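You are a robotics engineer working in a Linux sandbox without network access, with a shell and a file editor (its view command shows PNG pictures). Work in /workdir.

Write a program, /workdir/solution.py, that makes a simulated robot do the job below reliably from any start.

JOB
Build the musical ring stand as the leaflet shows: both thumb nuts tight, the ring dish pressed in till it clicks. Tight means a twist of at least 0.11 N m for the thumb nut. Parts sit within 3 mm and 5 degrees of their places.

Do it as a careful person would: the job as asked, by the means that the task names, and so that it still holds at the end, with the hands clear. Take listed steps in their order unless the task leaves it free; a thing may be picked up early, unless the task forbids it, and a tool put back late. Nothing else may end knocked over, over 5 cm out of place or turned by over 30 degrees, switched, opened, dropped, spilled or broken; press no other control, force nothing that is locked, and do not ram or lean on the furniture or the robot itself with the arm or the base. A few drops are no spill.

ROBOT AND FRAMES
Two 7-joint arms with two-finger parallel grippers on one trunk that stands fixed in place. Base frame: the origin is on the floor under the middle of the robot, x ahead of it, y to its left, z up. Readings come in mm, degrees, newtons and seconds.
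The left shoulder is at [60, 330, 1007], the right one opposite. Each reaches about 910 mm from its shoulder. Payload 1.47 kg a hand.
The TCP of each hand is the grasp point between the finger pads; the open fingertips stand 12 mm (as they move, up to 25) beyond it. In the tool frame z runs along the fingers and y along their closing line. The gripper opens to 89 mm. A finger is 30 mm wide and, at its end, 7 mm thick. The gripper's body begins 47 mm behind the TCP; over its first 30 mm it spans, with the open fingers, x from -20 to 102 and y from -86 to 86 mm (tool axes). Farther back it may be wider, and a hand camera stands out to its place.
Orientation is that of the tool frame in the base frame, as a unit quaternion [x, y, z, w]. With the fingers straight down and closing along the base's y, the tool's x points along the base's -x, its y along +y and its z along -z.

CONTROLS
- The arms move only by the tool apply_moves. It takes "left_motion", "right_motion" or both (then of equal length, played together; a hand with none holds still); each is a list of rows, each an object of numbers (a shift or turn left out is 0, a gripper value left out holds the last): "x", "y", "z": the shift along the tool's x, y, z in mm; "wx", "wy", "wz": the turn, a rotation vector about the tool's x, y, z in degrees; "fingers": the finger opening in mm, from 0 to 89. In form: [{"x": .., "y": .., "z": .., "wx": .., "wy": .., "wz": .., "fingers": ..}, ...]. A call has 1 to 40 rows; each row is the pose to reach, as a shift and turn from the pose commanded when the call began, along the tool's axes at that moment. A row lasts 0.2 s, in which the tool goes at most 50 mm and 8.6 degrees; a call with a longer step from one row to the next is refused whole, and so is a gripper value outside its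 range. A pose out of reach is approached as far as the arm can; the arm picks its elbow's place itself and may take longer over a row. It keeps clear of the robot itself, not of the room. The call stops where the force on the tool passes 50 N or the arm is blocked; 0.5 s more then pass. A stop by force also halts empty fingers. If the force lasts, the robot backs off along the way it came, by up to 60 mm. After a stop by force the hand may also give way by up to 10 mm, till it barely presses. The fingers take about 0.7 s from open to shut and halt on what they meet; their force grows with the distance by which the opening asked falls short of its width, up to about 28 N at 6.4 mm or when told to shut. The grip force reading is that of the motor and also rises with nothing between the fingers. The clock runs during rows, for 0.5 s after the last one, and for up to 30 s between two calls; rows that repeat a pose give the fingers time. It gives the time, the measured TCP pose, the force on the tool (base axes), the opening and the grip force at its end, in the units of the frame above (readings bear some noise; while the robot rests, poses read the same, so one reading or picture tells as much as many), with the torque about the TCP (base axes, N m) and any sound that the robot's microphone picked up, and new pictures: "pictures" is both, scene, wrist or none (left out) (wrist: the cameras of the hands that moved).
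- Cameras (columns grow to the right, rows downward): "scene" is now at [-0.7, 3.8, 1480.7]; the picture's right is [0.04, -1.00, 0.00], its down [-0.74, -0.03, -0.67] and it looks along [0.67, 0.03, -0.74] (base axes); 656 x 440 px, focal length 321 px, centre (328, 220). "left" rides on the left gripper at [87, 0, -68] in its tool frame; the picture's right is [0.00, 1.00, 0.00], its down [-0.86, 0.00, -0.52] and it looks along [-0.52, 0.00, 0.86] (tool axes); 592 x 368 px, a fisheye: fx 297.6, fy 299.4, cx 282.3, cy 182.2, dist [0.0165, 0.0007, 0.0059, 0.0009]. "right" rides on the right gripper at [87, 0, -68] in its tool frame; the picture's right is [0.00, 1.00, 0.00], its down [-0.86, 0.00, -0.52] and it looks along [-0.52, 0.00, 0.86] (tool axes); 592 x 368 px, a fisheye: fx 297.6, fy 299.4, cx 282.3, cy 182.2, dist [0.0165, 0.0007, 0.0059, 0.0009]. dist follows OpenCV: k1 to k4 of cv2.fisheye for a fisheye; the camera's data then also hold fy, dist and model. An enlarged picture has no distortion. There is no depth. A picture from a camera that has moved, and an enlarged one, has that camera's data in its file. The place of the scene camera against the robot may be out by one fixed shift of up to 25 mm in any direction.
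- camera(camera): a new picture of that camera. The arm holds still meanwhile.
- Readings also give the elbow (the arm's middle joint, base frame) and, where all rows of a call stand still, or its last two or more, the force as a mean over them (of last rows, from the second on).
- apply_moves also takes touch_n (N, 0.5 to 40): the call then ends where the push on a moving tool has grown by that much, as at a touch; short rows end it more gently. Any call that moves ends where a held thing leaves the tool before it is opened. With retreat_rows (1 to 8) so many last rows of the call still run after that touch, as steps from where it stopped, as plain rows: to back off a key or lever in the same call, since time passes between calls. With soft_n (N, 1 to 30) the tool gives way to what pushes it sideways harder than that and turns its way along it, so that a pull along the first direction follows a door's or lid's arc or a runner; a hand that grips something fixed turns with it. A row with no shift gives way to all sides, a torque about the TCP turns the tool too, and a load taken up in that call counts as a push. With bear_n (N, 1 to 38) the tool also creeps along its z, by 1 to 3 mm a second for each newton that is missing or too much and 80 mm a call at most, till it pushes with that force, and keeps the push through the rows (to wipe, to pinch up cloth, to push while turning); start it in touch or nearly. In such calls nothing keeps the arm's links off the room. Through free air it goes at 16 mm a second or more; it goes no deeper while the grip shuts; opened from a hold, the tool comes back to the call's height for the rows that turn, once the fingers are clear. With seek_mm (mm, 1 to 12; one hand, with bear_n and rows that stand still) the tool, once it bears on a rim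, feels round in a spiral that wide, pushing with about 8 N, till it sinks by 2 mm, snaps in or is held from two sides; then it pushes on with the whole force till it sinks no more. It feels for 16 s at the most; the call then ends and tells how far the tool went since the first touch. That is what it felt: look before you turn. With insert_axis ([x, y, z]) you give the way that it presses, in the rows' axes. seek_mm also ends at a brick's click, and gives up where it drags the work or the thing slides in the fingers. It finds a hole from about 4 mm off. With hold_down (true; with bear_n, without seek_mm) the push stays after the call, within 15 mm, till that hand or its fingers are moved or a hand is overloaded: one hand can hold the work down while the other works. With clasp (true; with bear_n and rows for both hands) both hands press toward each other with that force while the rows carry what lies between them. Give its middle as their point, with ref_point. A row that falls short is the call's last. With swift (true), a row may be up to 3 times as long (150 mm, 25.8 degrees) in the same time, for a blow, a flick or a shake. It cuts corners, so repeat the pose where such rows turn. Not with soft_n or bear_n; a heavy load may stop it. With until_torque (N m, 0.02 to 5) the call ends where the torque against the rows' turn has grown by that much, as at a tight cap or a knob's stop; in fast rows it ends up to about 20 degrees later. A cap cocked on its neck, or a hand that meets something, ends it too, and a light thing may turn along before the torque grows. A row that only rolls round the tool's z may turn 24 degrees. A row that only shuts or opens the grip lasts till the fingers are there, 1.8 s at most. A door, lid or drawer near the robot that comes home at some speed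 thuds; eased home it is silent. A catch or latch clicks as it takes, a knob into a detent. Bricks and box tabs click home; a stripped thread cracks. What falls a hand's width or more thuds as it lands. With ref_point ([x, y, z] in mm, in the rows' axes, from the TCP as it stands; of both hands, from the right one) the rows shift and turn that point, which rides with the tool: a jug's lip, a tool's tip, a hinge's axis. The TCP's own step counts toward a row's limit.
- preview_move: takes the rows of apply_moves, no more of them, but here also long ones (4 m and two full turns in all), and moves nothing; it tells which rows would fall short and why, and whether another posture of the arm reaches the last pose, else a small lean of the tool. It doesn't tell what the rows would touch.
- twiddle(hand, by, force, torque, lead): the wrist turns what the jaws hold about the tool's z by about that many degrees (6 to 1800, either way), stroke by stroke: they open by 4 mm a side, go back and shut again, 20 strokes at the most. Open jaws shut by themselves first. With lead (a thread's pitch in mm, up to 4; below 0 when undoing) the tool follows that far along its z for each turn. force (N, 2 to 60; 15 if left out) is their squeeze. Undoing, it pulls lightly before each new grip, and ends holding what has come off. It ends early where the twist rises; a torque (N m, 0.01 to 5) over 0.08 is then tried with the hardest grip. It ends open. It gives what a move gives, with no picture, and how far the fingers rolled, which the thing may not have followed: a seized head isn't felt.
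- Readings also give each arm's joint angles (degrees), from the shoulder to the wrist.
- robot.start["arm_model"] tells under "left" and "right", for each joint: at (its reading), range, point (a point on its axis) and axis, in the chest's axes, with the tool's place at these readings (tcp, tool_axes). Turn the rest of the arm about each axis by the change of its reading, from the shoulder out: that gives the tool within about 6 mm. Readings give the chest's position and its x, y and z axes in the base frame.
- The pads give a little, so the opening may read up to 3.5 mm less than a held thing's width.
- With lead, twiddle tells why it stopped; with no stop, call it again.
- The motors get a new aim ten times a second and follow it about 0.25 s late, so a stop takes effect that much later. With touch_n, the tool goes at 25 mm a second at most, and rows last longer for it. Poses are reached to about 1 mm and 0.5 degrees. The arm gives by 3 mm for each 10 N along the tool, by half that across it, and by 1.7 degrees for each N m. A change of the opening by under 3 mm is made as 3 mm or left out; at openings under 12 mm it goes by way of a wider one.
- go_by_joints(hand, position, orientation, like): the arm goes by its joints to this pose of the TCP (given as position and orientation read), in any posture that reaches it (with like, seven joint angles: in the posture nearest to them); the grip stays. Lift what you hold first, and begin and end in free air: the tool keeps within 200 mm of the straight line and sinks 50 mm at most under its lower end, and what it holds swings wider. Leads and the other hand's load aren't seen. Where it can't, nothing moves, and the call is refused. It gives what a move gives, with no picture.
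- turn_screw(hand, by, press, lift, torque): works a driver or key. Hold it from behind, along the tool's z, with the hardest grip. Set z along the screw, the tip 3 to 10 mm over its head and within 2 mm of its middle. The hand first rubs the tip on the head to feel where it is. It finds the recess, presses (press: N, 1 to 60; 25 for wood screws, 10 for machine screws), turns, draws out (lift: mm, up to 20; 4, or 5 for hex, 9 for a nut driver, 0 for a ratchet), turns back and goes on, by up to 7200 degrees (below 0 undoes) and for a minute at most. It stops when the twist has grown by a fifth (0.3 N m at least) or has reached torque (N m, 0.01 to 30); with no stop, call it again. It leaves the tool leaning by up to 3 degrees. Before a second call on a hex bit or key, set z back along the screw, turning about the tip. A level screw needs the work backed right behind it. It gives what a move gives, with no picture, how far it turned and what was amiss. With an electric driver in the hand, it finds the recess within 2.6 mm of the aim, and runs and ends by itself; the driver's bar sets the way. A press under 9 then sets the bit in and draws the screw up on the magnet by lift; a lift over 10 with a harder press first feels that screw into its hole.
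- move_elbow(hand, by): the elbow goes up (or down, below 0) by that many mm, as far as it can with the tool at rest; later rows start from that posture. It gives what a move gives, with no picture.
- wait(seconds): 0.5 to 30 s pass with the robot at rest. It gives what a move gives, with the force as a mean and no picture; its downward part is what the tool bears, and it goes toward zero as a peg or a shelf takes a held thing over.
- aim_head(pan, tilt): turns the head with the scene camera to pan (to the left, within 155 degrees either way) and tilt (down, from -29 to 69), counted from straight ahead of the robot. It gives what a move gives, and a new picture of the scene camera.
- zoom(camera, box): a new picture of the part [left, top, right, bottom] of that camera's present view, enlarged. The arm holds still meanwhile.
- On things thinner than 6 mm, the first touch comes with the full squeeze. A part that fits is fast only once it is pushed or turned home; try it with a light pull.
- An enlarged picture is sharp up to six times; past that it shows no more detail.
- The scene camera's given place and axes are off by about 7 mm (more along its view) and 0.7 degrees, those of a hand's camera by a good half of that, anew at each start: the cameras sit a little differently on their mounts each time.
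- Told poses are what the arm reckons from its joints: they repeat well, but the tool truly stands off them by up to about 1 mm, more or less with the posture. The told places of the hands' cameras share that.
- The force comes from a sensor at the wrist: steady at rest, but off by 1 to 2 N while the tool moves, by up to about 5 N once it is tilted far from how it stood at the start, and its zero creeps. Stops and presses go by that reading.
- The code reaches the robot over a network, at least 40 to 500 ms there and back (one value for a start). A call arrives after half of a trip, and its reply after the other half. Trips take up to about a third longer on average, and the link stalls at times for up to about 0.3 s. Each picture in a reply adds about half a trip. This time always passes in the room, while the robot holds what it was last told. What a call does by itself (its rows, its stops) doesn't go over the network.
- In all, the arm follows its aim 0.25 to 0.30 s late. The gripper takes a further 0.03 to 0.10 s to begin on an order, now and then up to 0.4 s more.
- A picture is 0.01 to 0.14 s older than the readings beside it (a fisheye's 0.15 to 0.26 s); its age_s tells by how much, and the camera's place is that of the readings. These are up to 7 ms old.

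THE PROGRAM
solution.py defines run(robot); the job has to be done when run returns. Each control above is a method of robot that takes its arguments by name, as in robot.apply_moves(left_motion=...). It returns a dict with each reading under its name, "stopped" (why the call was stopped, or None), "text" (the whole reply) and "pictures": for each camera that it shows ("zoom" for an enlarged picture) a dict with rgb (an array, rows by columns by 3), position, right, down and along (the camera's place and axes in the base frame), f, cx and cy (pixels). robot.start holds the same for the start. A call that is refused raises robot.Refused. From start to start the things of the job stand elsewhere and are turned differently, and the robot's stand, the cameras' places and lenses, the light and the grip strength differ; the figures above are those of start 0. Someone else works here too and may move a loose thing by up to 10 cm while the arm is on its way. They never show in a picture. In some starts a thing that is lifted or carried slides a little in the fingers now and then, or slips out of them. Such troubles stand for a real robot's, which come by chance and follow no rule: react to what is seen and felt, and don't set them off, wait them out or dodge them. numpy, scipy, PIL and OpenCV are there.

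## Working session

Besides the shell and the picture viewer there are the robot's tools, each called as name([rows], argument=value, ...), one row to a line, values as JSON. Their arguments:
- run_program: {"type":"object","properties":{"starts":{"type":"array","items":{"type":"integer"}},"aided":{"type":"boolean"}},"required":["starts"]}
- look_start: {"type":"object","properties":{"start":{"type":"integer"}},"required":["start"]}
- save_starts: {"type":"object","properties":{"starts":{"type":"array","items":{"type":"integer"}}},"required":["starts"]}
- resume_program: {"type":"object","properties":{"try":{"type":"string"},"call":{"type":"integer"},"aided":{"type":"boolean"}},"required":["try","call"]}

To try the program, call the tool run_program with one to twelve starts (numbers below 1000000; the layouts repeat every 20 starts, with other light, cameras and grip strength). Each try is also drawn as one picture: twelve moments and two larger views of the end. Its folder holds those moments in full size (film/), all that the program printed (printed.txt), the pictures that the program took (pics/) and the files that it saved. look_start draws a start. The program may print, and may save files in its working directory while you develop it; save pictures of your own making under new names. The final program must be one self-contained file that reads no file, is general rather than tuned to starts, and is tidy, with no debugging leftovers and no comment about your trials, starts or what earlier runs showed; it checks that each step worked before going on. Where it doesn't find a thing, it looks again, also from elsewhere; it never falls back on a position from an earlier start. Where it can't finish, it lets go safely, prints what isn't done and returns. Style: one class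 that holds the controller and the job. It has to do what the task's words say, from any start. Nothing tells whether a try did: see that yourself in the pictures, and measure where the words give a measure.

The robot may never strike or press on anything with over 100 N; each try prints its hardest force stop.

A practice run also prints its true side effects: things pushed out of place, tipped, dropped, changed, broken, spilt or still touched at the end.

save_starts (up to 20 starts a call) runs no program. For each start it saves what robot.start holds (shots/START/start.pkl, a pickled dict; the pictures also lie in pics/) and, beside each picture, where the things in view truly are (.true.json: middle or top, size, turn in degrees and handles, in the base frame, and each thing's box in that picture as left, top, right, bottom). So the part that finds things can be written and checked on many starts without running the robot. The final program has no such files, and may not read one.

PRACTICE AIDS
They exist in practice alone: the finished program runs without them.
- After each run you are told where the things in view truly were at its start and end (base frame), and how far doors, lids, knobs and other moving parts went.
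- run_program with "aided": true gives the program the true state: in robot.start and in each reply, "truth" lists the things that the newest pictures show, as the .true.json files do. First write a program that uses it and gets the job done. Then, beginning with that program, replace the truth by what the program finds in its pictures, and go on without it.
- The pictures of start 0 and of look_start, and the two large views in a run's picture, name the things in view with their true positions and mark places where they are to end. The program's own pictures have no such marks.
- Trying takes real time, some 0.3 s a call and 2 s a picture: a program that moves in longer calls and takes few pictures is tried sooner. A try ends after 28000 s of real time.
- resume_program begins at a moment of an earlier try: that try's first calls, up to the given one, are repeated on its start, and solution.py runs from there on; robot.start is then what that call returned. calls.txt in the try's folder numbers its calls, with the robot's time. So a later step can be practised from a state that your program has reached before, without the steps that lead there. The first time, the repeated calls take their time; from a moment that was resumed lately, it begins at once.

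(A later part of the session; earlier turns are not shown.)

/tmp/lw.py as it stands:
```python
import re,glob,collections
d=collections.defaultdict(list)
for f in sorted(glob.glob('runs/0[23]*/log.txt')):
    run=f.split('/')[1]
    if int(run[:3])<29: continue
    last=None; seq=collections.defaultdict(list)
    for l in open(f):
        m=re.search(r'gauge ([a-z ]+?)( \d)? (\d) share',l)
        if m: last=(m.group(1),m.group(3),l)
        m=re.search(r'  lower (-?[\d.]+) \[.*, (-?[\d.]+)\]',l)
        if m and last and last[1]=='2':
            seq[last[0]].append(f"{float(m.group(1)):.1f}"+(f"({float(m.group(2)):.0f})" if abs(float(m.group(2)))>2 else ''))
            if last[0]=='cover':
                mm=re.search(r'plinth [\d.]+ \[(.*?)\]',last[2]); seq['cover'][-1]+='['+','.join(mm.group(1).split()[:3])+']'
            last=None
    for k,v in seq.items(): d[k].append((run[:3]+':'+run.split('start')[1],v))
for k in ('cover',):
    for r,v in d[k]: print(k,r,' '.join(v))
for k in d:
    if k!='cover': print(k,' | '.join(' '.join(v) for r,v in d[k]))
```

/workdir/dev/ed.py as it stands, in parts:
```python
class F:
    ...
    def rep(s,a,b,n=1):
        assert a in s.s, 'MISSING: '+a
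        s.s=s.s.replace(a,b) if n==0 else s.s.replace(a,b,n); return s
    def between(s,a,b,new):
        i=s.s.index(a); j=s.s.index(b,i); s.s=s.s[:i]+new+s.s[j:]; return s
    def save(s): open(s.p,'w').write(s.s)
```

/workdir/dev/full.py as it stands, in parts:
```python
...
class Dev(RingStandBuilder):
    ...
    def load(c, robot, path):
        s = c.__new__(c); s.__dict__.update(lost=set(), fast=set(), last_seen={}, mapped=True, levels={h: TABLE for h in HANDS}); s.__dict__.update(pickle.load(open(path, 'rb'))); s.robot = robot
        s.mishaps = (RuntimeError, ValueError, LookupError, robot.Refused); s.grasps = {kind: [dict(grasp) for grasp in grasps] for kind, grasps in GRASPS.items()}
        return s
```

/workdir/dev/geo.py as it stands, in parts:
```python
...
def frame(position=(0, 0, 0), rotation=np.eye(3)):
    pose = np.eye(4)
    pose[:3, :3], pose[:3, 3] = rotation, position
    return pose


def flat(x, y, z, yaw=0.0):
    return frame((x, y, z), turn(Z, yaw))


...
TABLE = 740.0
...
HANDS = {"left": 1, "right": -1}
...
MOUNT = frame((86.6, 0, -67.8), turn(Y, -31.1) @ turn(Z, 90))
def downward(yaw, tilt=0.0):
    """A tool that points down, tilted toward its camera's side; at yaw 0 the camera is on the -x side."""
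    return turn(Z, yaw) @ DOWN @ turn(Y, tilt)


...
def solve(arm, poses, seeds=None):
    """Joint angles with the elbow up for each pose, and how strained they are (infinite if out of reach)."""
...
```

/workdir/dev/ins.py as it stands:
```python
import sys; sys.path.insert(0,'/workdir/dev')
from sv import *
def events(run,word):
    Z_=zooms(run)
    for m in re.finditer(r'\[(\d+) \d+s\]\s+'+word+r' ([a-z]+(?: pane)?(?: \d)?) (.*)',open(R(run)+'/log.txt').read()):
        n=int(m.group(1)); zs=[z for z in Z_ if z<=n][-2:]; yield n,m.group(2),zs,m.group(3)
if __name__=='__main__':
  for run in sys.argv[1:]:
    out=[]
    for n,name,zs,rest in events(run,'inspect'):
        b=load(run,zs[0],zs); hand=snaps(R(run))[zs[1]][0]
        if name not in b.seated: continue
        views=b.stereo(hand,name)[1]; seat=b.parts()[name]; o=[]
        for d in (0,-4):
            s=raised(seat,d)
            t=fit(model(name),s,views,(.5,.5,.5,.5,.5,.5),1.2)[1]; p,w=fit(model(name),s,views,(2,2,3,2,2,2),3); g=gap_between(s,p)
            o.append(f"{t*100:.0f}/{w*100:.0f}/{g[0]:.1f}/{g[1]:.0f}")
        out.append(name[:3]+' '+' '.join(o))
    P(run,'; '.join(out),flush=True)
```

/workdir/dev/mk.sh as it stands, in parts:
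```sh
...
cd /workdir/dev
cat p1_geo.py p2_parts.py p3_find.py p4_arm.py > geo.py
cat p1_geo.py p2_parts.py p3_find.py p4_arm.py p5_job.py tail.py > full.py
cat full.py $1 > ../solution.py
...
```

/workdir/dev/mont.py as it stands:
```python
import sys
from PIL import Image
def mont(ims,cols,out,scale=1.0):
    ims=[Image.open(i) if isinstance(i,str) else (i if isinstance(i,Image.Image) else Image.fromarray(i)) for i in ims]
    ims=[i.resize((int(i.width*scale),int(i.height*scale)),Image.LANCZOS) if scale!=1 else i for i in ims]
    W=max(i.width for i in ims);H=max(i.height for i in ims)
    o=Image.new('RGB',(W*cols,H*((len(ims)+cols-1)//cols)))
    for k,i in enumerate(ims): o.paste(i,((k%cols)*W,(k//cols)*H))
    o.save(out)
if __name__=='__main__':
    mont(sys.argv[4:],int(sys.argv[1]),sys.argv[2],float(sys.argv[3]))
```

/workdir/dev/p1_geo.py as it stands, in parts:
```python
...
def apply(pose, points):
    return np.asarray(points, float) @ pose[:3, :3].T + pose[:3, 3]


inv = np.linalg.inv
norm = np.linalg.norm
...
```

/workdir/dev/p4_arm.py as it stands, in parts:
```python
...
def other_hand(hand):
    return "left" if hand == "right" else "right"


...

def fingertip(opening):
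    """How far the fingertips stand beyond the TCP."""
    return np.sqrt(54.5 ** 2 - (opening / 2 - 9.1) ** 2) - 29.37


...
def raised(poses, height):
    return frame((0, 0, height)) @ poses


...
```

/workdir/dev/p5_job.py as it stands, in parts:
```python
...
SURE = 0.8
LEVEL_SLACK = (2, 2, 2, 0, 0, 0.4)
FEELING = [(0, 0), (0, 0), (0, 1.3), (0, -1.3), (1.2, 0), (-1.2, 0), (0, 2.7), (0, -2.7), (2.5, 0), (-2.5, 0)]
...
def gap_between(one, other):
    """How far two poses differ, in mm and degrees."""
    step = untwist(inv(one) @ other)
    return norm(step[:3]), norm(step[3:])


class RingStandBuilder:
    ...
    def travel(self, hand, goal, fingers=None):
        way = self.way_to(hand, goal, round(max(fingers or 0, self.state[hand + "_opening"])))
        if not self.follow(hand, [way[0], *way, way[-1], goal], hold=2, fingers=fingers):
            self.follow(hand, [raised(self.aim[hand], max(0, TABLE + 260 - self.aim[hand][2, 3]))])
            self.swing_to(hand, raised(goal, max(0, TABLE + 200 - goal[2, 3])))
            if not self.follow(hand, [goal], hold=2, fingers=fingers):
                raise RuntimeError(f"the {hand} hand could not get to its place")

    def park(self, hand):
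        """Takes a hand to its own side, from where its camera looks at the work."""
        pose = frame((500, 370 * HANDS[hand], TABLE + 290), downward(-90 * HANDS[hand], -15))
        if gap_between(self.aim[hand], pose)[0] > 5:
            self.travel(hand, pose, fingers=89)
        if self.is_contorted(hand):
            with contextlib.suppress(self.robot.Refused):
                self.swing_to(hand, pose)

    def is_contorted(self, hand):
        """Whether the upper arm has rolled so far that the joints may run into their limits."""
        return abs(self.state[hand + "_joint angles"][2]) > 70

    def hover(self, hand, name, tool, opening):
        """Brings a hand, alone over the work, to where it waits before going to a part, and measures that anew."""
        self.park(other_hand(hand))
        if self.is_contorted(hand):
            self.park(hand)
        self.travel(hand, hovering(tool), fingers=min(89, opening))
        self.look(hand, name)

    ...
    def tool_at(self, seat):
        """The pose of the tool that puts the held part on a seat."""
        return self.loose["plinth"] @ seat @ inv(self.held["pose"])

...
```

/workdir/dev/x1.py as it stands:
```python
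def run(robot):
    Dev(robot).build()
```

```bash
cd /workdir; grep -n "short pane 2\|lower\|Trouble" runs/034_start120/log.txt | awk -F'[][ ]' '{print}' | sed -n '/route short pane 2/,$p' | head -70 | cut -c1-175; sed -i 's/int(run\[:3\])<29/int(run[:3])<34/' /tmp/lw.py; python3 /tmp/lw.py
```

```text
116:[508 914s] route short pane 2 left pick [586. 307. 808.   6.   0.] place [485.   8. 821.  90.   0.] w 4 None 0.4s
117:[511 923s]   look short pane 2 True 0.95 [1.24 0.31]
119:[520 938s]   gauge short pane 2 2 share 0.84 plinth 0.70 [ 0.47  2.14  0.35 -0.11] inhand [-0.37 -0.   -0.18 -0.16  0.56  0.01]
120:[523 941s]   gauge short pane 2 2 share 0.87 plinth 0.67 [ 0.45  2.22  0.14 -0.08] inhand [ 1.88  0.07  3.28 -0.03 -9.8  -0.09]
121:[526 946s]   gauge short pane 2 2 share 0.85 plinth 0.69 [ 0.33  2.45  0.22 -0.17] inhand [ 0.12 -0.03 -0.94  0.11  0.53 -0.02]
122:[528 952s]   lower 47.6 [-0.2, -0.5, 1.8]
123:[531 953s]   gauge short pane 2 2 share 0.88 plinth 0.67 [ 0.32  2.52  0.34 -0.18] inhand [-0.58  0.04 -3.24  0.1   2.61 -0.09]
124:[534 957s]   gauge short pane 2 2 share 0.82 plinth 0.67 [ 0.38  2.01  0.66 -0.11] inhand [ 0.58  0.   -0.37 -0.18  0.78  0.03]
125:[537 967s]   lower 5.0 [0.0, 0.4, 0.8]
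126:[540 969s]   gauge short pane 2 2 share 0.86 plinth 0.66 [ 0.27  2.56  0.03 -0.16] inhand [-0.    0.07 -1.04 -0.01 -1.08 -0.12]
127:[543 973s]   gauge short pane 2 2 share 0.86 plinth 0.69 [ 0.35  2.07  0.67 -0.14] inhand [-0.01 -0.03 -0.16  0.02 -0.16 -0.  ]
128:[545 978s]   lower 53.8 [0.3, 0.0, 1.1]
129:[548 980s]   gauge short pane 2 2 share 0.81 plinth 0.67 [ 0.42  2.4   0.25 -0.21] inhand [ 0.89  0.03 -1.3   0.13  0.75  0.05]
130:[551 984s]   gauge short pane 2 2 share 0.84 plinth 0.68 [ 0.47  2.36  0.13 -0.11] inhand [ 0.17  0.01  3.71 -0.16 -3.58 -0.06]
131:[554 988s]   gauge short pane 2 2 share 0.83 plinth 0.70 [ 0.53  2.66  0.23 -0.15] inhand [ 0.48  0.02 -1.48  0.08 -0.26 -0.11]
132:[556 995s]   lower 8.3 [0.3, -0.1, 0.9]
133:[559 998s]   gauge short pane 2 2 share 0.80 plinth 0.72 [ 0.31  3.22  0.39 -0.2 ] inhand [ 0.24  0.   -0.72  0.   -0.15  0.05]
134:[561 1003s]   lower 50.7 [0.0, 0.6, 0.3]
135:[564 1004s]   gauge short pane 2 2 share 0.77 plinth 0.70 [ 0.23  2.58  0.43 -0.21] inhand [ 0.05 -0.08 -0.2   0.11  0.18  0.07]
136:[567 1008s]   gauge short pane 2 2 share 0.74 plinth 0.69 [ 0.    2.62  0.56 -0.18] inhand [-0.07  0.1  -0.64 -0.1   0.35 -0.08]
137:[569 1014s]   lower 52.1 [-0.2, 0.3, 0.6]
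138:[572 1015s]   gauge short pane 2 2 share 0.90 plinth 0.71 [ 0.29  2.9   0.48 -0.2 ] inhand [-3.44 -0.37  4.98  0.26  4.3   0.56]
139:[575 1019s]   gauge short pane 2 2 share 0.79 plinth 0.62 [ 0.47  3.12  0.11 -0.26] inhand [ 0.8   0.28 -0.88 -0.35  0.51 -0.42]
140:[577 1024s]   lower 52.1 [-0.4, 0.0, 1.8]
141:[580 1026s]   gauge short pane 2 2 share 0.82 plinth 0.64 [ 0.24  3.    0.3  -0.24] inhand [ 0.33 -0.1  -1.21  0.11 -0.71  0.02]
142:[583 1030s]   gauge short pane 2 2 share 0.84 plinth 0.69 [ 0.31  3.16  0.23 -0.21] inhand [ 0.5   0.04 -1.62 -0.06 -0.51  0.04]
143:[586 1039s]   lower 6.2 [-0.3, 0.6, 1.4]
144:[589 1041s]   gauge short pane 2 2 share 0.82 plinth 0.69 [ 0.36  2.98  0.14 -0.2 ] inhand [ 0.32 -0.   -0.88  0.27 -0.41 -0.06]
145:[592 1045s]   gauge short pane 2 2 share 0.77 plinth 0.68 [ 0.21  2.51  0.76 -0.2 ] inhand [-0.03  0.09  0.11 -0.19  0.02 -0.06]
146:[594 1051s]   lower 53.5 [0.0, 0.2, 0.5]
147:[597 1052s]   gauge short pane 2 2 share 0.85 plinth 0.68 [ 0.15  2.59  0.63 -0.09] inhand [-0.6  -0.05  2.11  0.08 -5.4  -0.  ]
148:[600 1056s]   gauge short pane 2 2 share 0.78 plinth 0.73 [ 0.13  2.84  0.83 -0.13] inhand [ 1.05  0.12 -1.54  0.03  0.87 -0.15]
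149:[603 1060s]   gauge short pane 2 2 share 0.78 plinth 0.68 [0.17 2.17 0.73 0.01] inhand [-0.8  -0.06 -1.29 -0.12  4.01  0.12]
150:[606 1064s]   gauge short pane 2 2 share 0.87 plinth 0.70 [ 0.46  3.08  0.55 -0.14] inhand [-0.11 -0.24  6.41  0.32 -1.5   0.49]
151:Trouble: the short pane 2 does not come to rest over its place.
152:[612 1073s]   gauge short pane 2 2 share 0.82 plinth 0.74 [ 0.02  2.82  0.85 -0.08] inhand [-0.34  0.12 -0.85 -0.12 -0.36 -0.34]
153:[615 1077s]   gauge short pane 2 2 share 0.86 plinth 0.71 [ 0.22  2.74  0.87 -0.13] inhand [-0.03 -0.07  0.93 -0.38  0.73  0.04]
154:[617 1083s]   lower 46.3 [0.5, -0.2, 1.2]
155:[620 1084s]   gauge short pane 2 2 share 0.82 plinth 0.70 [ 0.23  2.99  0.52 -0.14] inhand [ 0.64  0.03 -2.    0.27 -0.36  0.  ]
156:[622 1090s]   lower 48.5 [0.0, 0.1, 1.2]
157:[625 1092s]   gauge short pane 2 2 share 0.78 plinth 0.72 [ 0.04  2.58  0.63 -0.15] inhand [ 0.37 -0.05 -1.64 -0.06 -0.74  0.14]
158:[627 1098s]   lower 49.9 [0.4, 0.1, 1.0]
159:[630 1099s]   gauge short pane 2 2 share 0.84 plinth 0.67 [-0.01  3.02  0.29 -0.2 ] inhand [ 0.67  0.06 -1.56  0.04  0.03 -0.11]
160:[633 1103s]   gauge short pane 2 2 share 0.87 plinth 0.70 [ 0.49  3.31  0.38 -0.18] inhand [ 0.05  0.06  0.14 -0.15  0.29 -0.11]
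161:[635 1108s]   lower 51.1 [0.3, -0.2, 0.4]
162:[638 1110s]   gauge short pane 2 2 share 0.78 plinth 0.71 [ 0.36  3.66  0.06 -0.16] inhand [ 0.18  0.11 -0.63 -0.01 -0.15 -0.18]
163:[640 1115s]   lower 51.2 [0.2, -0.1, 1.0]
164:[643 1117s]   gauge short pane 2 2 share 0.80 plinth 0.70 [-0.06  3.06  0.48 -0.14] inhand [ 0.24 -0.1  -0.7   0.13  0.04  0.13]
165:[646 1121s]   gauge short pane 2 2 share 0.78 plinth 0.70 [ 0.44  3.07  0.73 -0.15] inhand [-0.05  0.08  0.19 -0.19 -0.05 -0.1 ]
166:[648 1126s]   lower 51.4 [0.4, -0.1, 1.1]
167:[651 1127s]   gauge short pane 2 2 share 0.76 plinth 0.69 [ 0.24  3.21  0.49 -0.12] inhand [-0.3  -0.16  0.59  0.18  0.29  0.2 ]
168:[654 1131s]   gauge short pane 2 2 share 0.80 plinth 0.64 [ 0.21  3.58 -0.06 -0.13] inhand [ 0.36  0.16 -0.87 -0.13 -0.1  -0.16]
169:[656 1137s]   lower 52.7 [0.1, -0.1, 1.1]
170:[659 1138s]   gauge short pane 2 2 share 0.85 plinth 0.65 [ 0.19  3.47  0.05 -0.11] inhand [-0.53  0.02  0.08  0.1  -1.07 -0.04]
171:[662 1142s]   gauge short pane 2 2 share 0.78 plinth 0.69 [ 0.18  3.56  0.05 -0.14] inhand [-4.21  0.26  8.85  0.63  6.41 -0.45]
172:[665 1146s]   gauge short pane 2 2 share 0.81 plinth 0.68 [ 0.43  3.62  0.03 -0.13] inhand [ 2.78 -0.46 -2.07 -0.18 -5.12  0.86]
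173:[668 1150s]   gauge short pane 2 2 share 0.82 plinth 0.72 [ 0.19  3.94  0.03 -0.11] inhand [ 1.15  0.07 -2.33 -0.55  0.13 -0.3 ]
174:Trouble: the short pane 2 does not come to rest over its place.
175:[674 1163s]   gauge short pane 2 1 share 0.95 mono inhand [-2.15  0.08  2.65 -0.08  6.42 -0.13]
176:[676 1166s]   lower 5.5 [0.0, 0.0, 0.6]
177:[680 1170s]   look short pane 2 True 0.91 [0.8 0.3]
179:[689 1193s] route short pane 2 left pick [584. 307. 808.   6.   0.] place [485.   8. 822.  90.   0.] w 4 None 0.4s
180:[692 1205s]   look short pane 2 True 0.85 [0.39 0.19]
182:[701 1220s]   gauge short pane 2 2 share 0.79 plinth 0.70 [ 0.17  3.71  0.63 -0.1 ] inhand [ 1.92  0.09 -7.31 -0.09  2.37 -0.07]
183:[704 1224s]   gauge short pane 2 2 share 0.77 plinth 0.69 [ 0.09  3.97  0.04 -0.18] inhand [ 0.94  0.04 -0.61 -0.1   0.58 -0.11]
184:[706 1229s]   lower 54.0 [0.0, -0.2, 1.1]
185:[709 1231s]   gauge short pane 2 2 share 0.80 plinth 0.69 [ 0.03  3.46  0.41 -0.11] inhand [-1.99 -0.11  2.17  0.06  0.35  0.15]
186:[712 1235s]   gauge short pane 2 2 share 0.87 plinth 0.67 [ 0.07  4.24 -0.21 -0.2 ] inhand [ 0.68  0.03 -0.75 -0.14  0.03 -0.08]
187:[714 1240s]   lower 52.8 [0.2, 0.3, 0.5]
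188:[717 1242s]   gauge short pane 2 2 share 0.78 plinth 0.69 [ 0.29  3.56  0.1  -0.16] inhand [ 0.51 -0.   -0.52 -0.01  0.66  0.03]
cover 034:116 0.1(2)[-0.54,-0.54,2.]
cover 034:117 0.6(3)[-0.9,0.57,2.51]
cover 034:118 1.2(6)[-2.53,-0.36,0.6]
cover 034:119 -0.2(3)[2.01,0.63,2.37]
cover 034:120 11.4[0.22,0.34,0.07] -0.6(3)[0.51,0.25,-0.12]
cover 034:123 0.2(4)[0.29,-0.61,1.51]
movement -0.9(3) | -0.4(3) | -1.0(3) | -0.4(3) | -0.7(5) | -0.3(5)
nut -0.7(4) 0.8(3) | 0.5(3) 0.2(4) | 0.7(5) 0.4(7) | -0.6(5) 0.1(4) | 1.0(6) -1.1(4) | -0.7(4) -0.9(4)
pillar -0.5(6) -0.9(4) -0.4(3) -1.0(3) | -0.4(3) 7.0 -0.1(6) -1.2(3) -0.9(3) | 0.2(6) -0.7(4) -0.5(5) -0.7(3) | -0.2(4) -0.9(3) -0.7(3) -0.9(3) | -0.8(3) -0.3(5) 8.5 1.1(5) 8.4 8.3 8.4 8.1 10.2 -0.1(2) | -0.8(4) -1.1(5) -0.4(4) -0.4(5)
long pane 0.5(3) 1.7(4) | 0.3(2) 0.3(3) | -0.4(4) 1.1(6) | 0.2(3) -0.5(4) | 0.4(4) 0.6(5) | 0.9(5) 0.4(4)
short pane 0.1(2) 0.7(3) | 0.0(3) 0.7(5) | 0.4(4) 0.5(4) | 6.2 1.6(5) 0.2(3) | 0.8(5) 47.6 5.0 53.8 8.3 50.7 52.1 52.1 6.2 53.5 46.3 48.5 49.9 51.1 51.2 51.4 52.7 54.0 52.8 53.4 5.4 52.1 53.6 53.5 8.2 52.9 44.6 54.2 6.1 54.1 52.2 51.2 -0.6(3) | 0.4(4) -0.6(4)
dish 2.8 | 4.5 | 4.7 | 3.2 | 12.8 3.6 | 3.3(3)
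```

View /workdir/runs/034_start120/film.png

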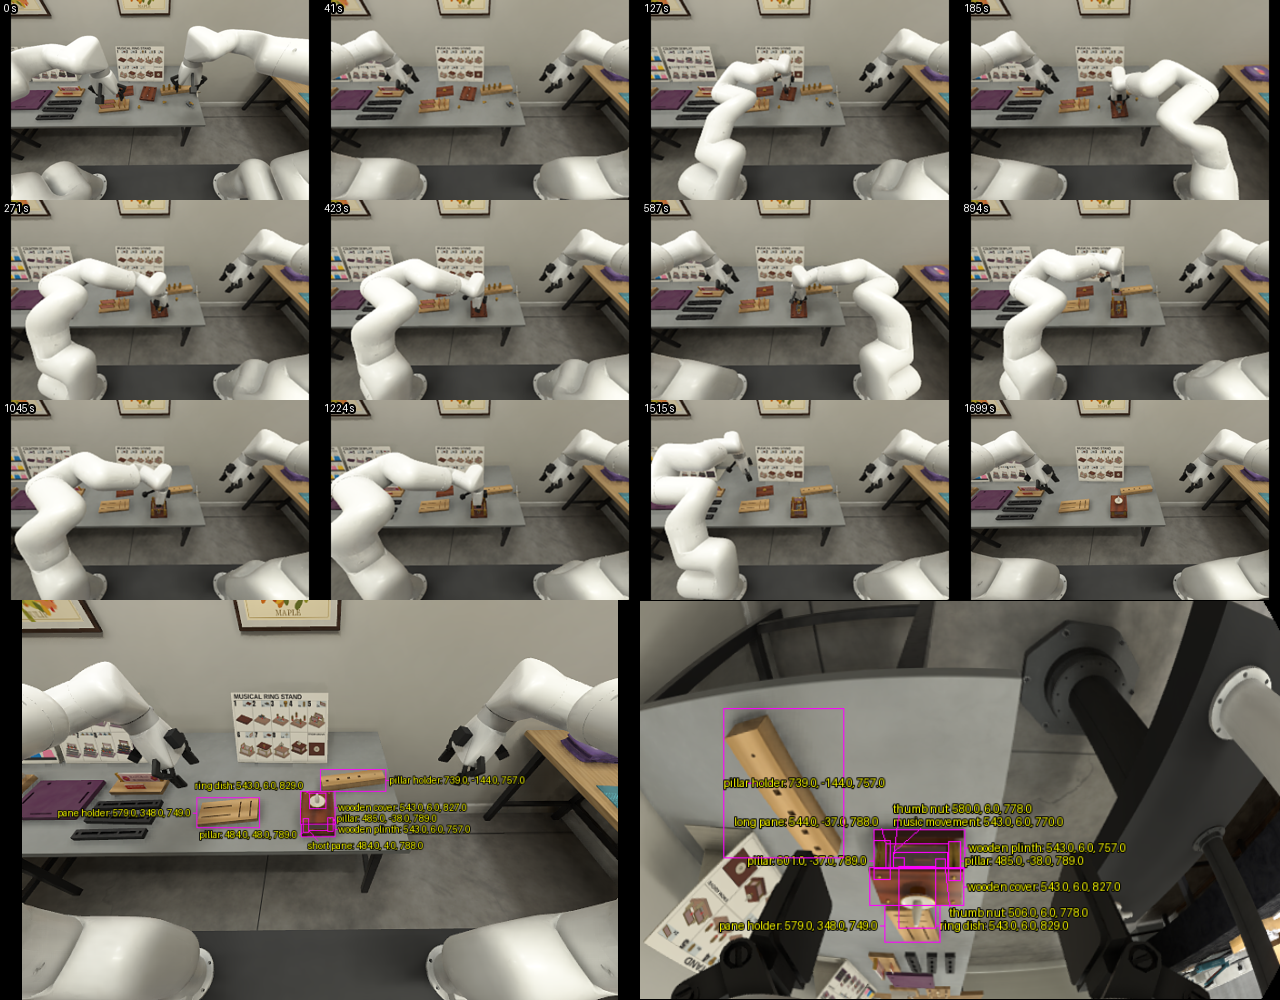

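```bash
cd /workdir/runs/034_start120 && grep -n "pillar 4\|lower" log.txt | sed -n '/route pillar 4/,/saved pillar 4/p' | cut -c1-170; f=($(ls o*gaugepillar4*)); python3 ../../dev/mont.py 1 /tmp/m.png 0.9 o0523_gaugeshortpane2.jpg ${f[2]}
```

```text
72:[385 712s] route pillar 4 right pick [ 746. -171.  829.  100.    0.] place [602.  50. 817.   0.   0.] w 17 None 0.3s
73:[388 722s]   look pillar 4 True 0.92 [1.76 0.35]
75:[397 736s]   gauge pillar 4 2 share 0.84 plinth 0.80 [ 0.76 -3.6   1.55  0.06] inhand [-0.68 -0.06  0.7   0.23  0.18 -0.  ]
76:[400 740s]   gauge pillar 4 2 share 0.79 plinth 0.83 [ 0.28 -4.33  2.16 -0.15] inhand [ 0.13  0.09 -0.46  0.05 -0.88 -0.18]
77:[402 745s]   lower 8.4 [-0.1, -0.3, 0.1]
78:[405 746s]   gauge pillar 4 2 share 0.79 plinth 0.81 [ 0.52 -5.7   0.68 -0.17] inhand [ 0.1   0.04 -0.19 -0.14 -0.28 -0.44]
79:[407 752s]   lower 8.3 [-0.3, -0.4, -0.4]
80:[410 753s]   gauge pillar 4 2 share 0.76 plinth 0.82 [ 0.41 -5.49  1.12 -0.16] inhand [-0.01  0.01  0.03 -0.1  -0.13  0.03]
81:[412 758s]   lower 8.4 [-0.7, -0.7, -0.4]
82:[415 759s]   gauge pillar 4 2 share 0.77 plinth 0.81 [ 0.57 -5.9   0.73 -0.15] inhand [-0.1  -0.01  0.03 -0.1  -0.03  0.01]
83:[418 763s]   gauge pillar 4 2 share 0.79 plinth 0.84 [ 0.47 -5.76  0.87 -0.16] inhand [-0.08  0.02  0.13 -0.01  0.08 -0.08]
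84:[420 768s]   lower 8.1 [-0.3, 0.1, -0.3]
85:[423 769s]   gauge pillar 4 2 share 0.78 plinth 0.84 [ 0.49 -5.75  0.81 -0.16] inhand [ 0.25 -0.01 -0.3  -0.   -0.21  0.11]
86:[425 774s]   lower 10.2 [0.4, -0.3, -0.1]
87:[428 776s]   gauge pillar 4 2 share 0.78 plinth 0.83 [ 0.45 -5.61  0.93 -0.16] inhand [-0.08 -0.    0.18  0.03  0.23 -0.23]
88:[431 779s]   gauge pillar 4 2 share 0.80 plinth 0.81 [ 0.39 -5.78  1.07 -0.14] inhand [-0.01  0.04 -0.04 -0.09 -0.02  0.1 ]
89:[434 786s]   lower -0.1 [-0.5, -0.9, 2.5]
90:[439 790s]   inspect pillar 4 0.92 [ 0.19 -0.22  0.49 -0.14  0.1  -1.08]
91:[439 790s] === saved pillar 4
```

View /tmp/m.png

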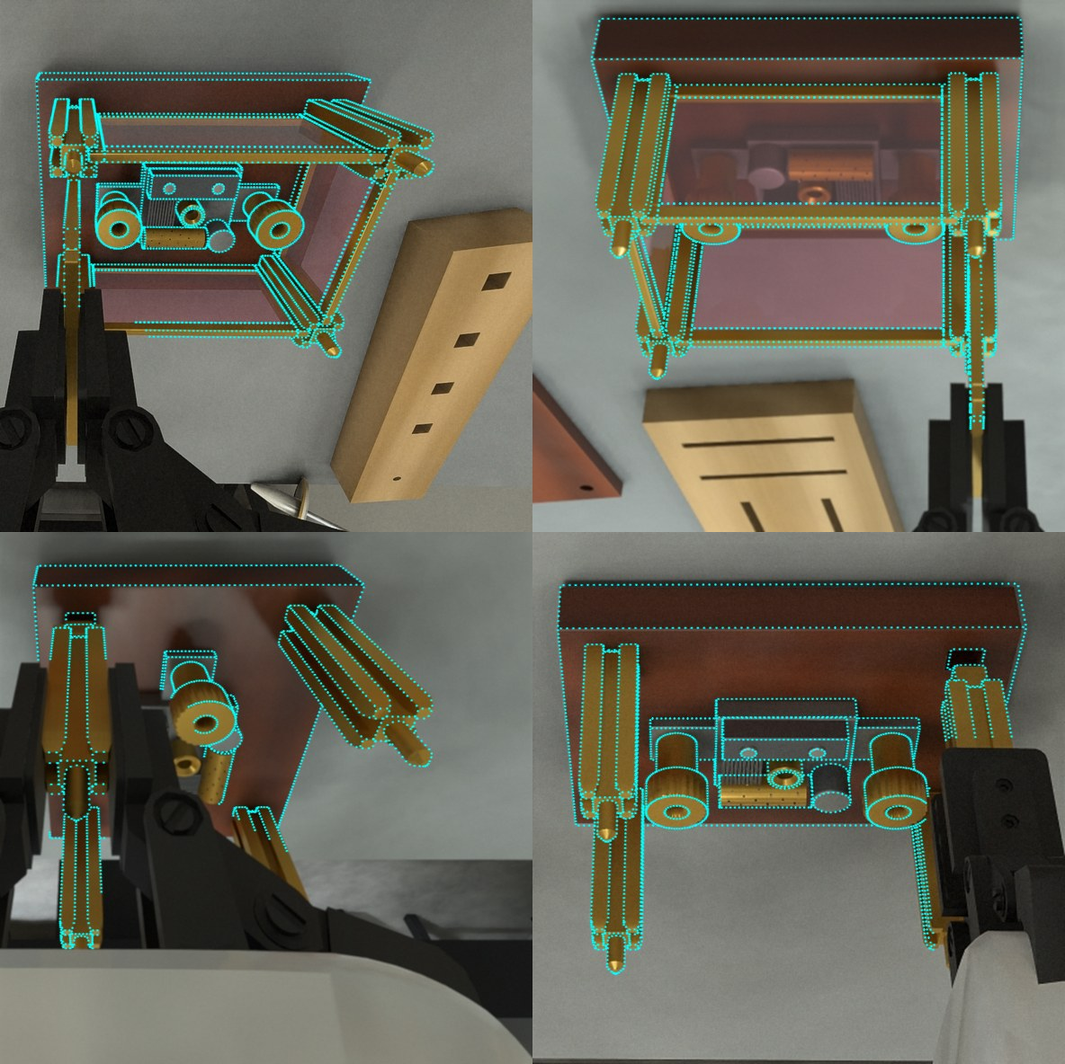

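```bash
cd /workdir/dev && export OPENBLAS_NUM_THREADS=1 && cat > /tmp/t.py <<'E'
import sys; sys.path.insert(0,'/workdir/dev')
from ins import *
b=load('034_start120',522)
for hand,side in HANDS.items():
  for sw in (-45,-35,-25,0,25,35,45):
    pose=flat(550,0,0,sw)@frame((-50,370*side,TABLE+290),downward(-90*side,-15))
    j,s=solve(b.arms[hand],pose[None]); P(hand,sw,pose[:3,3].round(),(pose@MOUNT)[:3,3].round(),j[0].round(),s.round(2))
E
python3 /tmp/t.py; grep -h "survey" ../runs/03*/log.txt | grep -o "\[\] \[[^]]*\]" | sort | uniq | tr '\n' ' '
```

```text
left -45 [ 776.  297. 1030.] [ 848.  369. 1073.] [ -2.  66.   7.   8.   4. 114.  47.] [inf]
left -35 [ 721.  332. 1030.] [ 779.  415. 1073.] [ -6.  64.   7.   8.   6. 116.  54.] [inf]
left -25 [ 661.  356. 1030.] [ 704.  448. 1073.] [-8. 36. -0. 57. 13. 96. 58.] [0.]
left 0 [ 500.  370. 1030.] [ 500.  471. 1073.] [-13.  -5.  -0. 113.  15.  76.  73.] [0.]
left 25 [ 348.  314. 1030.] [ 306.  406. 1073.] [ -7. -43.  -0. 145.  15.  74. 104.] [0.16]
left 35 [ 297.  274. 1030.] [ 239.  357. 1073.] [  3. -58.  -1. 153.  12.  77. 126.] [0.31]
left 45 [ 253.  226. 1030.] [ 181.  298. 1073.] [ 23. -69.  -1. 157.   5.  78. 157.] [0.86]
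right -45 [ 253. -226. 1030.] [ 181. -298. 1073.] [ 23. -69.  -1. 157.   5.  78. 157.] [0.86]
right -35 [ 297. -274. 1030.] [ 239. -357. 1073.] [  3. -59.  -1. 153.  12.  77. 126.] [0.31]
right -25 [ 348. -314. 1030.] [ 306. -406. 1073.] [ -8. -43.  -0. 145.  15.  74. 104.] [0.16]
right 0 [ 500. -370. 1030.] [ 500. -471. 1073.] [-13.  -5.  -0. 113.  15.  76.  73.] [0.]
right 25 [ 661. -356. 1030.] [ 704. -448. 1073.] [-8. 36. -0. 57. 13. 96. 58.] [0.]
right 35 [ 721. -332. 1030.] [ 779. -415. 1073.] [ -6.  64.   7.   8.   6. 116.  54.] [inf]
right 45 [ 776. -297. 1030.] [ 848. -369. 1073.] [ -2.  66.   8.   8.   3. 114.  47.] [inf]
[] [ 362. -316.] [] [ 362. -416.] [] [ 364. -366.] [] [ 364. -468.] [] [ 366. -316.] [] [ 412. -266.] [] [ 412. -468.] [] [ 414. -266.] [] [ 414. -268.] [] [ 414. -316.] [] [ 414. -366.] [] [ 414. -416.] [] [ 416. -316.] [] [ 416. -366.] [] [ 416. -466.] [] [ 462. -466.] [] [ 464. -466.] 
```

```bash
cd /workdir/dev && cat > /tmp/e3.py <<'E'
import sys; sys.path.insert(0,'/workdir/dev')
from ed import F
f=F('p5_job.py')
f.rep('LEVEL_SLACK = (2, 2, 2, 0, 0, 0.4)','LEVEL_SLACK = (3, 3, 2, 0, 0, 0.4)')
f.between('    def park(self, hand):','        if gap_between(self.aim[hand], pose)[0] > 5:','''    def park(self, hand, swivel=0):
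        pose = lookout(hand, swivel)
''')
f.rep('''    def is_contorted(self, hand):''','''    def watch(self, hand, name, pose):
        """Parks a hand so that its camera sees a part at a pose well: a pane not edge-on."""
        def breadth(swivel):
            sight = apply(inv(pose) @ lookout(hand, swivel), MOUNT[:3, 3])
            return min(0.4, abs(sight[1]) / norm(sight))

        self.park(hand, max((0, -25, 35), key=breadth) if "pane" in name else 0)

    def is_contorted(self, hand):''')
f.rep('''        self.park(other_hand(hand))
        self.travel(hand, raised(self.tool_at(seat),''','''        self.watch(other_hand(hand), name, plinth @ seat)
        self.travel(hand, raised(self.tool_at(seat),''')
f.save()
f=F('p4_arm.py')
f.rep('''def fingertip(opening):''','''def lookout(hand, swivel):
    """A pose of a hand on its own side, from which its camera sees the work; it may be swivelled toward the robot."""
    side = HANDS[hand]
    return flat(550, 0, 0, swivel * side) @ frame((-50, 370 * side, TABLE + 290), downward(-90 * side, -15))


def fingertip(opening):''')
f.save()
E
python3 /tmp/e3.py; sh mk.sh x1.py; for f in p1_geo.py p2_parts.py p3_find.py p4_arm.py p5_job.py; do awk -v f=$f 'length>120{print f":"NR": "$0}' $f; done
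```

```text
p1_geo.py:173:     """For each pixel, how far along its normal the clearest nearby edge that runs the same way lies, and its strength."""
p1_geo.py:286:     return look_up(view["colours"], colours, project(view, spots + shifts[..., None, :])).sum(axis=-1) / max(1, len(spots))
p1_geo.py:303:         scores = sum(edge_agreement(shape, pose, view, shifts, slack) + 0.4 * colour_agreement(shape, pose, view, shifts)
p1_geo.py:312:     lines = [np.linspace(-3 * size, 3 * size, int(2 * count + 1)) if count else [0] for size, count in zip(spread, counts)]
p3_find.py:37:     mask = np.float32(mask * open_table(on_level(view, np.c_[columns.ravel(), rows.ravel()], TABLE)).reshape(mask.shape))
p3_find.py:62:         groups = (np.c_[points, normals @ view["camera"][:3, :2].T], np.c_[spots, np.outer(colours, X)], np.c_[beside, beside])
p3_find.py:90:     return (np.add.reduceat(sums, (0, 64, 88), axis=1) / (np.add.reduceat(counts, (0, 64, 88), axis=1) + (24, 9, 9))).sum(axis=1)
p3_find.py:154:         return np.concatenate([appraise(kind, some, views, slack) for some in np.array_split(poses, len(poses) // 2000 + 1)])
p3_find.py:216:         if change[2, 2] > np.cos(np.radians(4)) and abs(apply(twin, kind["middle"])[2] - apply(rest, kind["middle"])[2]) < 4:
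p4_arm.py:41:     corner = [(half - radius + radius * np.cos(a), tip - radius + radius * np.sin(a)) for a in np.radians(range(0, 91, 18))]
p4_arm.py:42:     return np.array([(side * x, y, z) for x, z in corner + [(half, tip - 45)] for side in (-1, 1) for y in (inner, outer)])
p4_arm.py:73:                          box(-9, 9, side * gap, side * (gap + 48), tip - 77, tip - 70), box(-9, 9, 0, side * 51, -82, -80)])
p4_arm.py:77:         solids += [box(-55, -30, -16, 16, -116, -80), box(68, 108, -14, 14, -98, -63), lathe((53, -295), (53, -152), sides=12),
p4_arm.py:80:     fine, coarse = (np.vstack([shape[key][:, :3] for key in ("edges", "faces", "corners")]) for shape in (fingers, body))
p4_arm.py:113:         step = ease + (slopes @ np.linalg.solve(slopes.transpose(0, 2, 1) @ slopes + 1e-3 * np.eye(6), wanted[..., None]))[..., 0]
p4_arm.py:139:     return {"pose": pose, "width": width, "contact": frame(point, pose[:3, :3]), "cost": cost, "final": final, "dive": 0}
p4_arm.py:197:         grasps += carried_over(frame((0, 0, height), turn(Y, -90)), from_above(0, -6.5, SIDES, either_way(0, 15, 30, 45), 17, 1.0))
p4_arm.py:218:     "nut": from_above(0, 19.5, ROUND, (0,), 21.1) + from_aside(21.5, range(20, 81, 10), 21.1, 7, (-8, -4, 0, 4, 8), 0, False)
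p4_arm.py:237:     "nut": [((0, 0, z), axis, width) for z, width in ((5, 14), (21.5, 21.1)) for axis in (X, Y)] + [((0, 0, 13.5), Z, 27)],
p5_job.py:275:         grain = np.median(np.hypot(*(norm(cv2.Sobel(image, cv2.CV_32F, dx, 1 - dx, scale=0.125), axis=2) for dx in (0, 1))))
p5_job.py:279:         hands = [(hand_shape(round(self.state[side + "_opening"]), side != hand), tool if side == hand else self.aim[side], 1.5)
p5_job.py:282:                 "centre": np.array([shot["cx"], shot["cy"]]) - 0.5, "image": image / np.float32(np.clip(grain, 0.8, 2.5)),
p5_job.py:366:             seen = {name: verify(model(name), holder @ slot, views, (1, 1, 0.5, 0, 0, 1)) for name, slot in wanted.items()}
p5_job.py:385:             apart = norm(sights[:, None] - sights[chosen], axis=2).min(axis=1) if chosen else -norm(sights[:, :2], axis=1)
p5_job.py:433:             shift, swing = gap_between(raised(seat, -depth), twins[np.einsum("nij,ij->n", twins[:, :3, :3], seat[:3, :3]).argmax()])
p5_job.py:448:             signs = (outlines(view)[:2].sum(axis=0) > 0.8) | ndimage.binary_erosion(view["colours"][WHITE] > 0.5, iterations=2)
p5_job.py:450:             spans = np.array([0] + [max(side.stop - side.start for side in sides) for sides in ndimage.find_objects(labels)])
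p5_job.py:474:             pose, share = locate(kind, pose, [view], (3, 3, 0.5, lean, lean, swivel), frame(apply(pose, kind["middle"])))
p5_job.py:498:         points = np.vstack([apply(self.loose["plinth"], stand["corners"]), apply(self.parts()[name], model(name)["corners"])])
p5_job.py:506:             from_far, share = locate(model(name), from_near, [self.screened(far, name)], LEVEL_SLACK, frame(from_near[:3, 3]))
p5_job.py:555:             room[free, k] = np.minimum(*(headroom(coarse, backed(tools[free, k], back), shape["coarse"]) for back in (0, 30))) - 4
p5_job.py:628:         fitting = np.where((gaps > 35) & (np.abs(axes @ axes.T) < 0.6), np.abs(axes @ axes.T) + 100 / (gaps + 1), np.inf)
p5_job.py:658:         """Feels its way to a grasp of a part at a pose, and grips. Gives how the part sits in the fingers, if it does."""
p5_job.py:740:         return self.rate(self.held["name"], poses, [self.held["grasp"]], rise)[:, 0, list(HANDS).index(self.held["hand"])]
p5_job.py:796:             if is_in_the_way and not alike and self.route(other, self.free_places(other, reserved), 0, 0, False, reserved):
p5_job.py:842:         """Slides a part that can't be grasped into the open, with the fingertips on it. Tells whether there was a way."""
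p5_job.py:868:         """Brings the plinth to where both arms can work on it with room about it, after clearing small parts from there."""
p5_job.py:875:         margins = ((goals[:, None, :2, 3] + base[:, :2] @ goals[:, :2, :2].transpose(0, 2, 1)) - self.table_corner).min(axis=(1, 2))
p5_job.py:880:         blocking = {name: headroom(widened(self.height_map(*(set(self.loose) - {name})), 36), goals, base) < -1 for name in small}
p5_job.py:954:         return frame(apply(self.parts()[name], (height + fingertip(opening)) * Z), downward(heading(self.aim[hand]) + 180))
```

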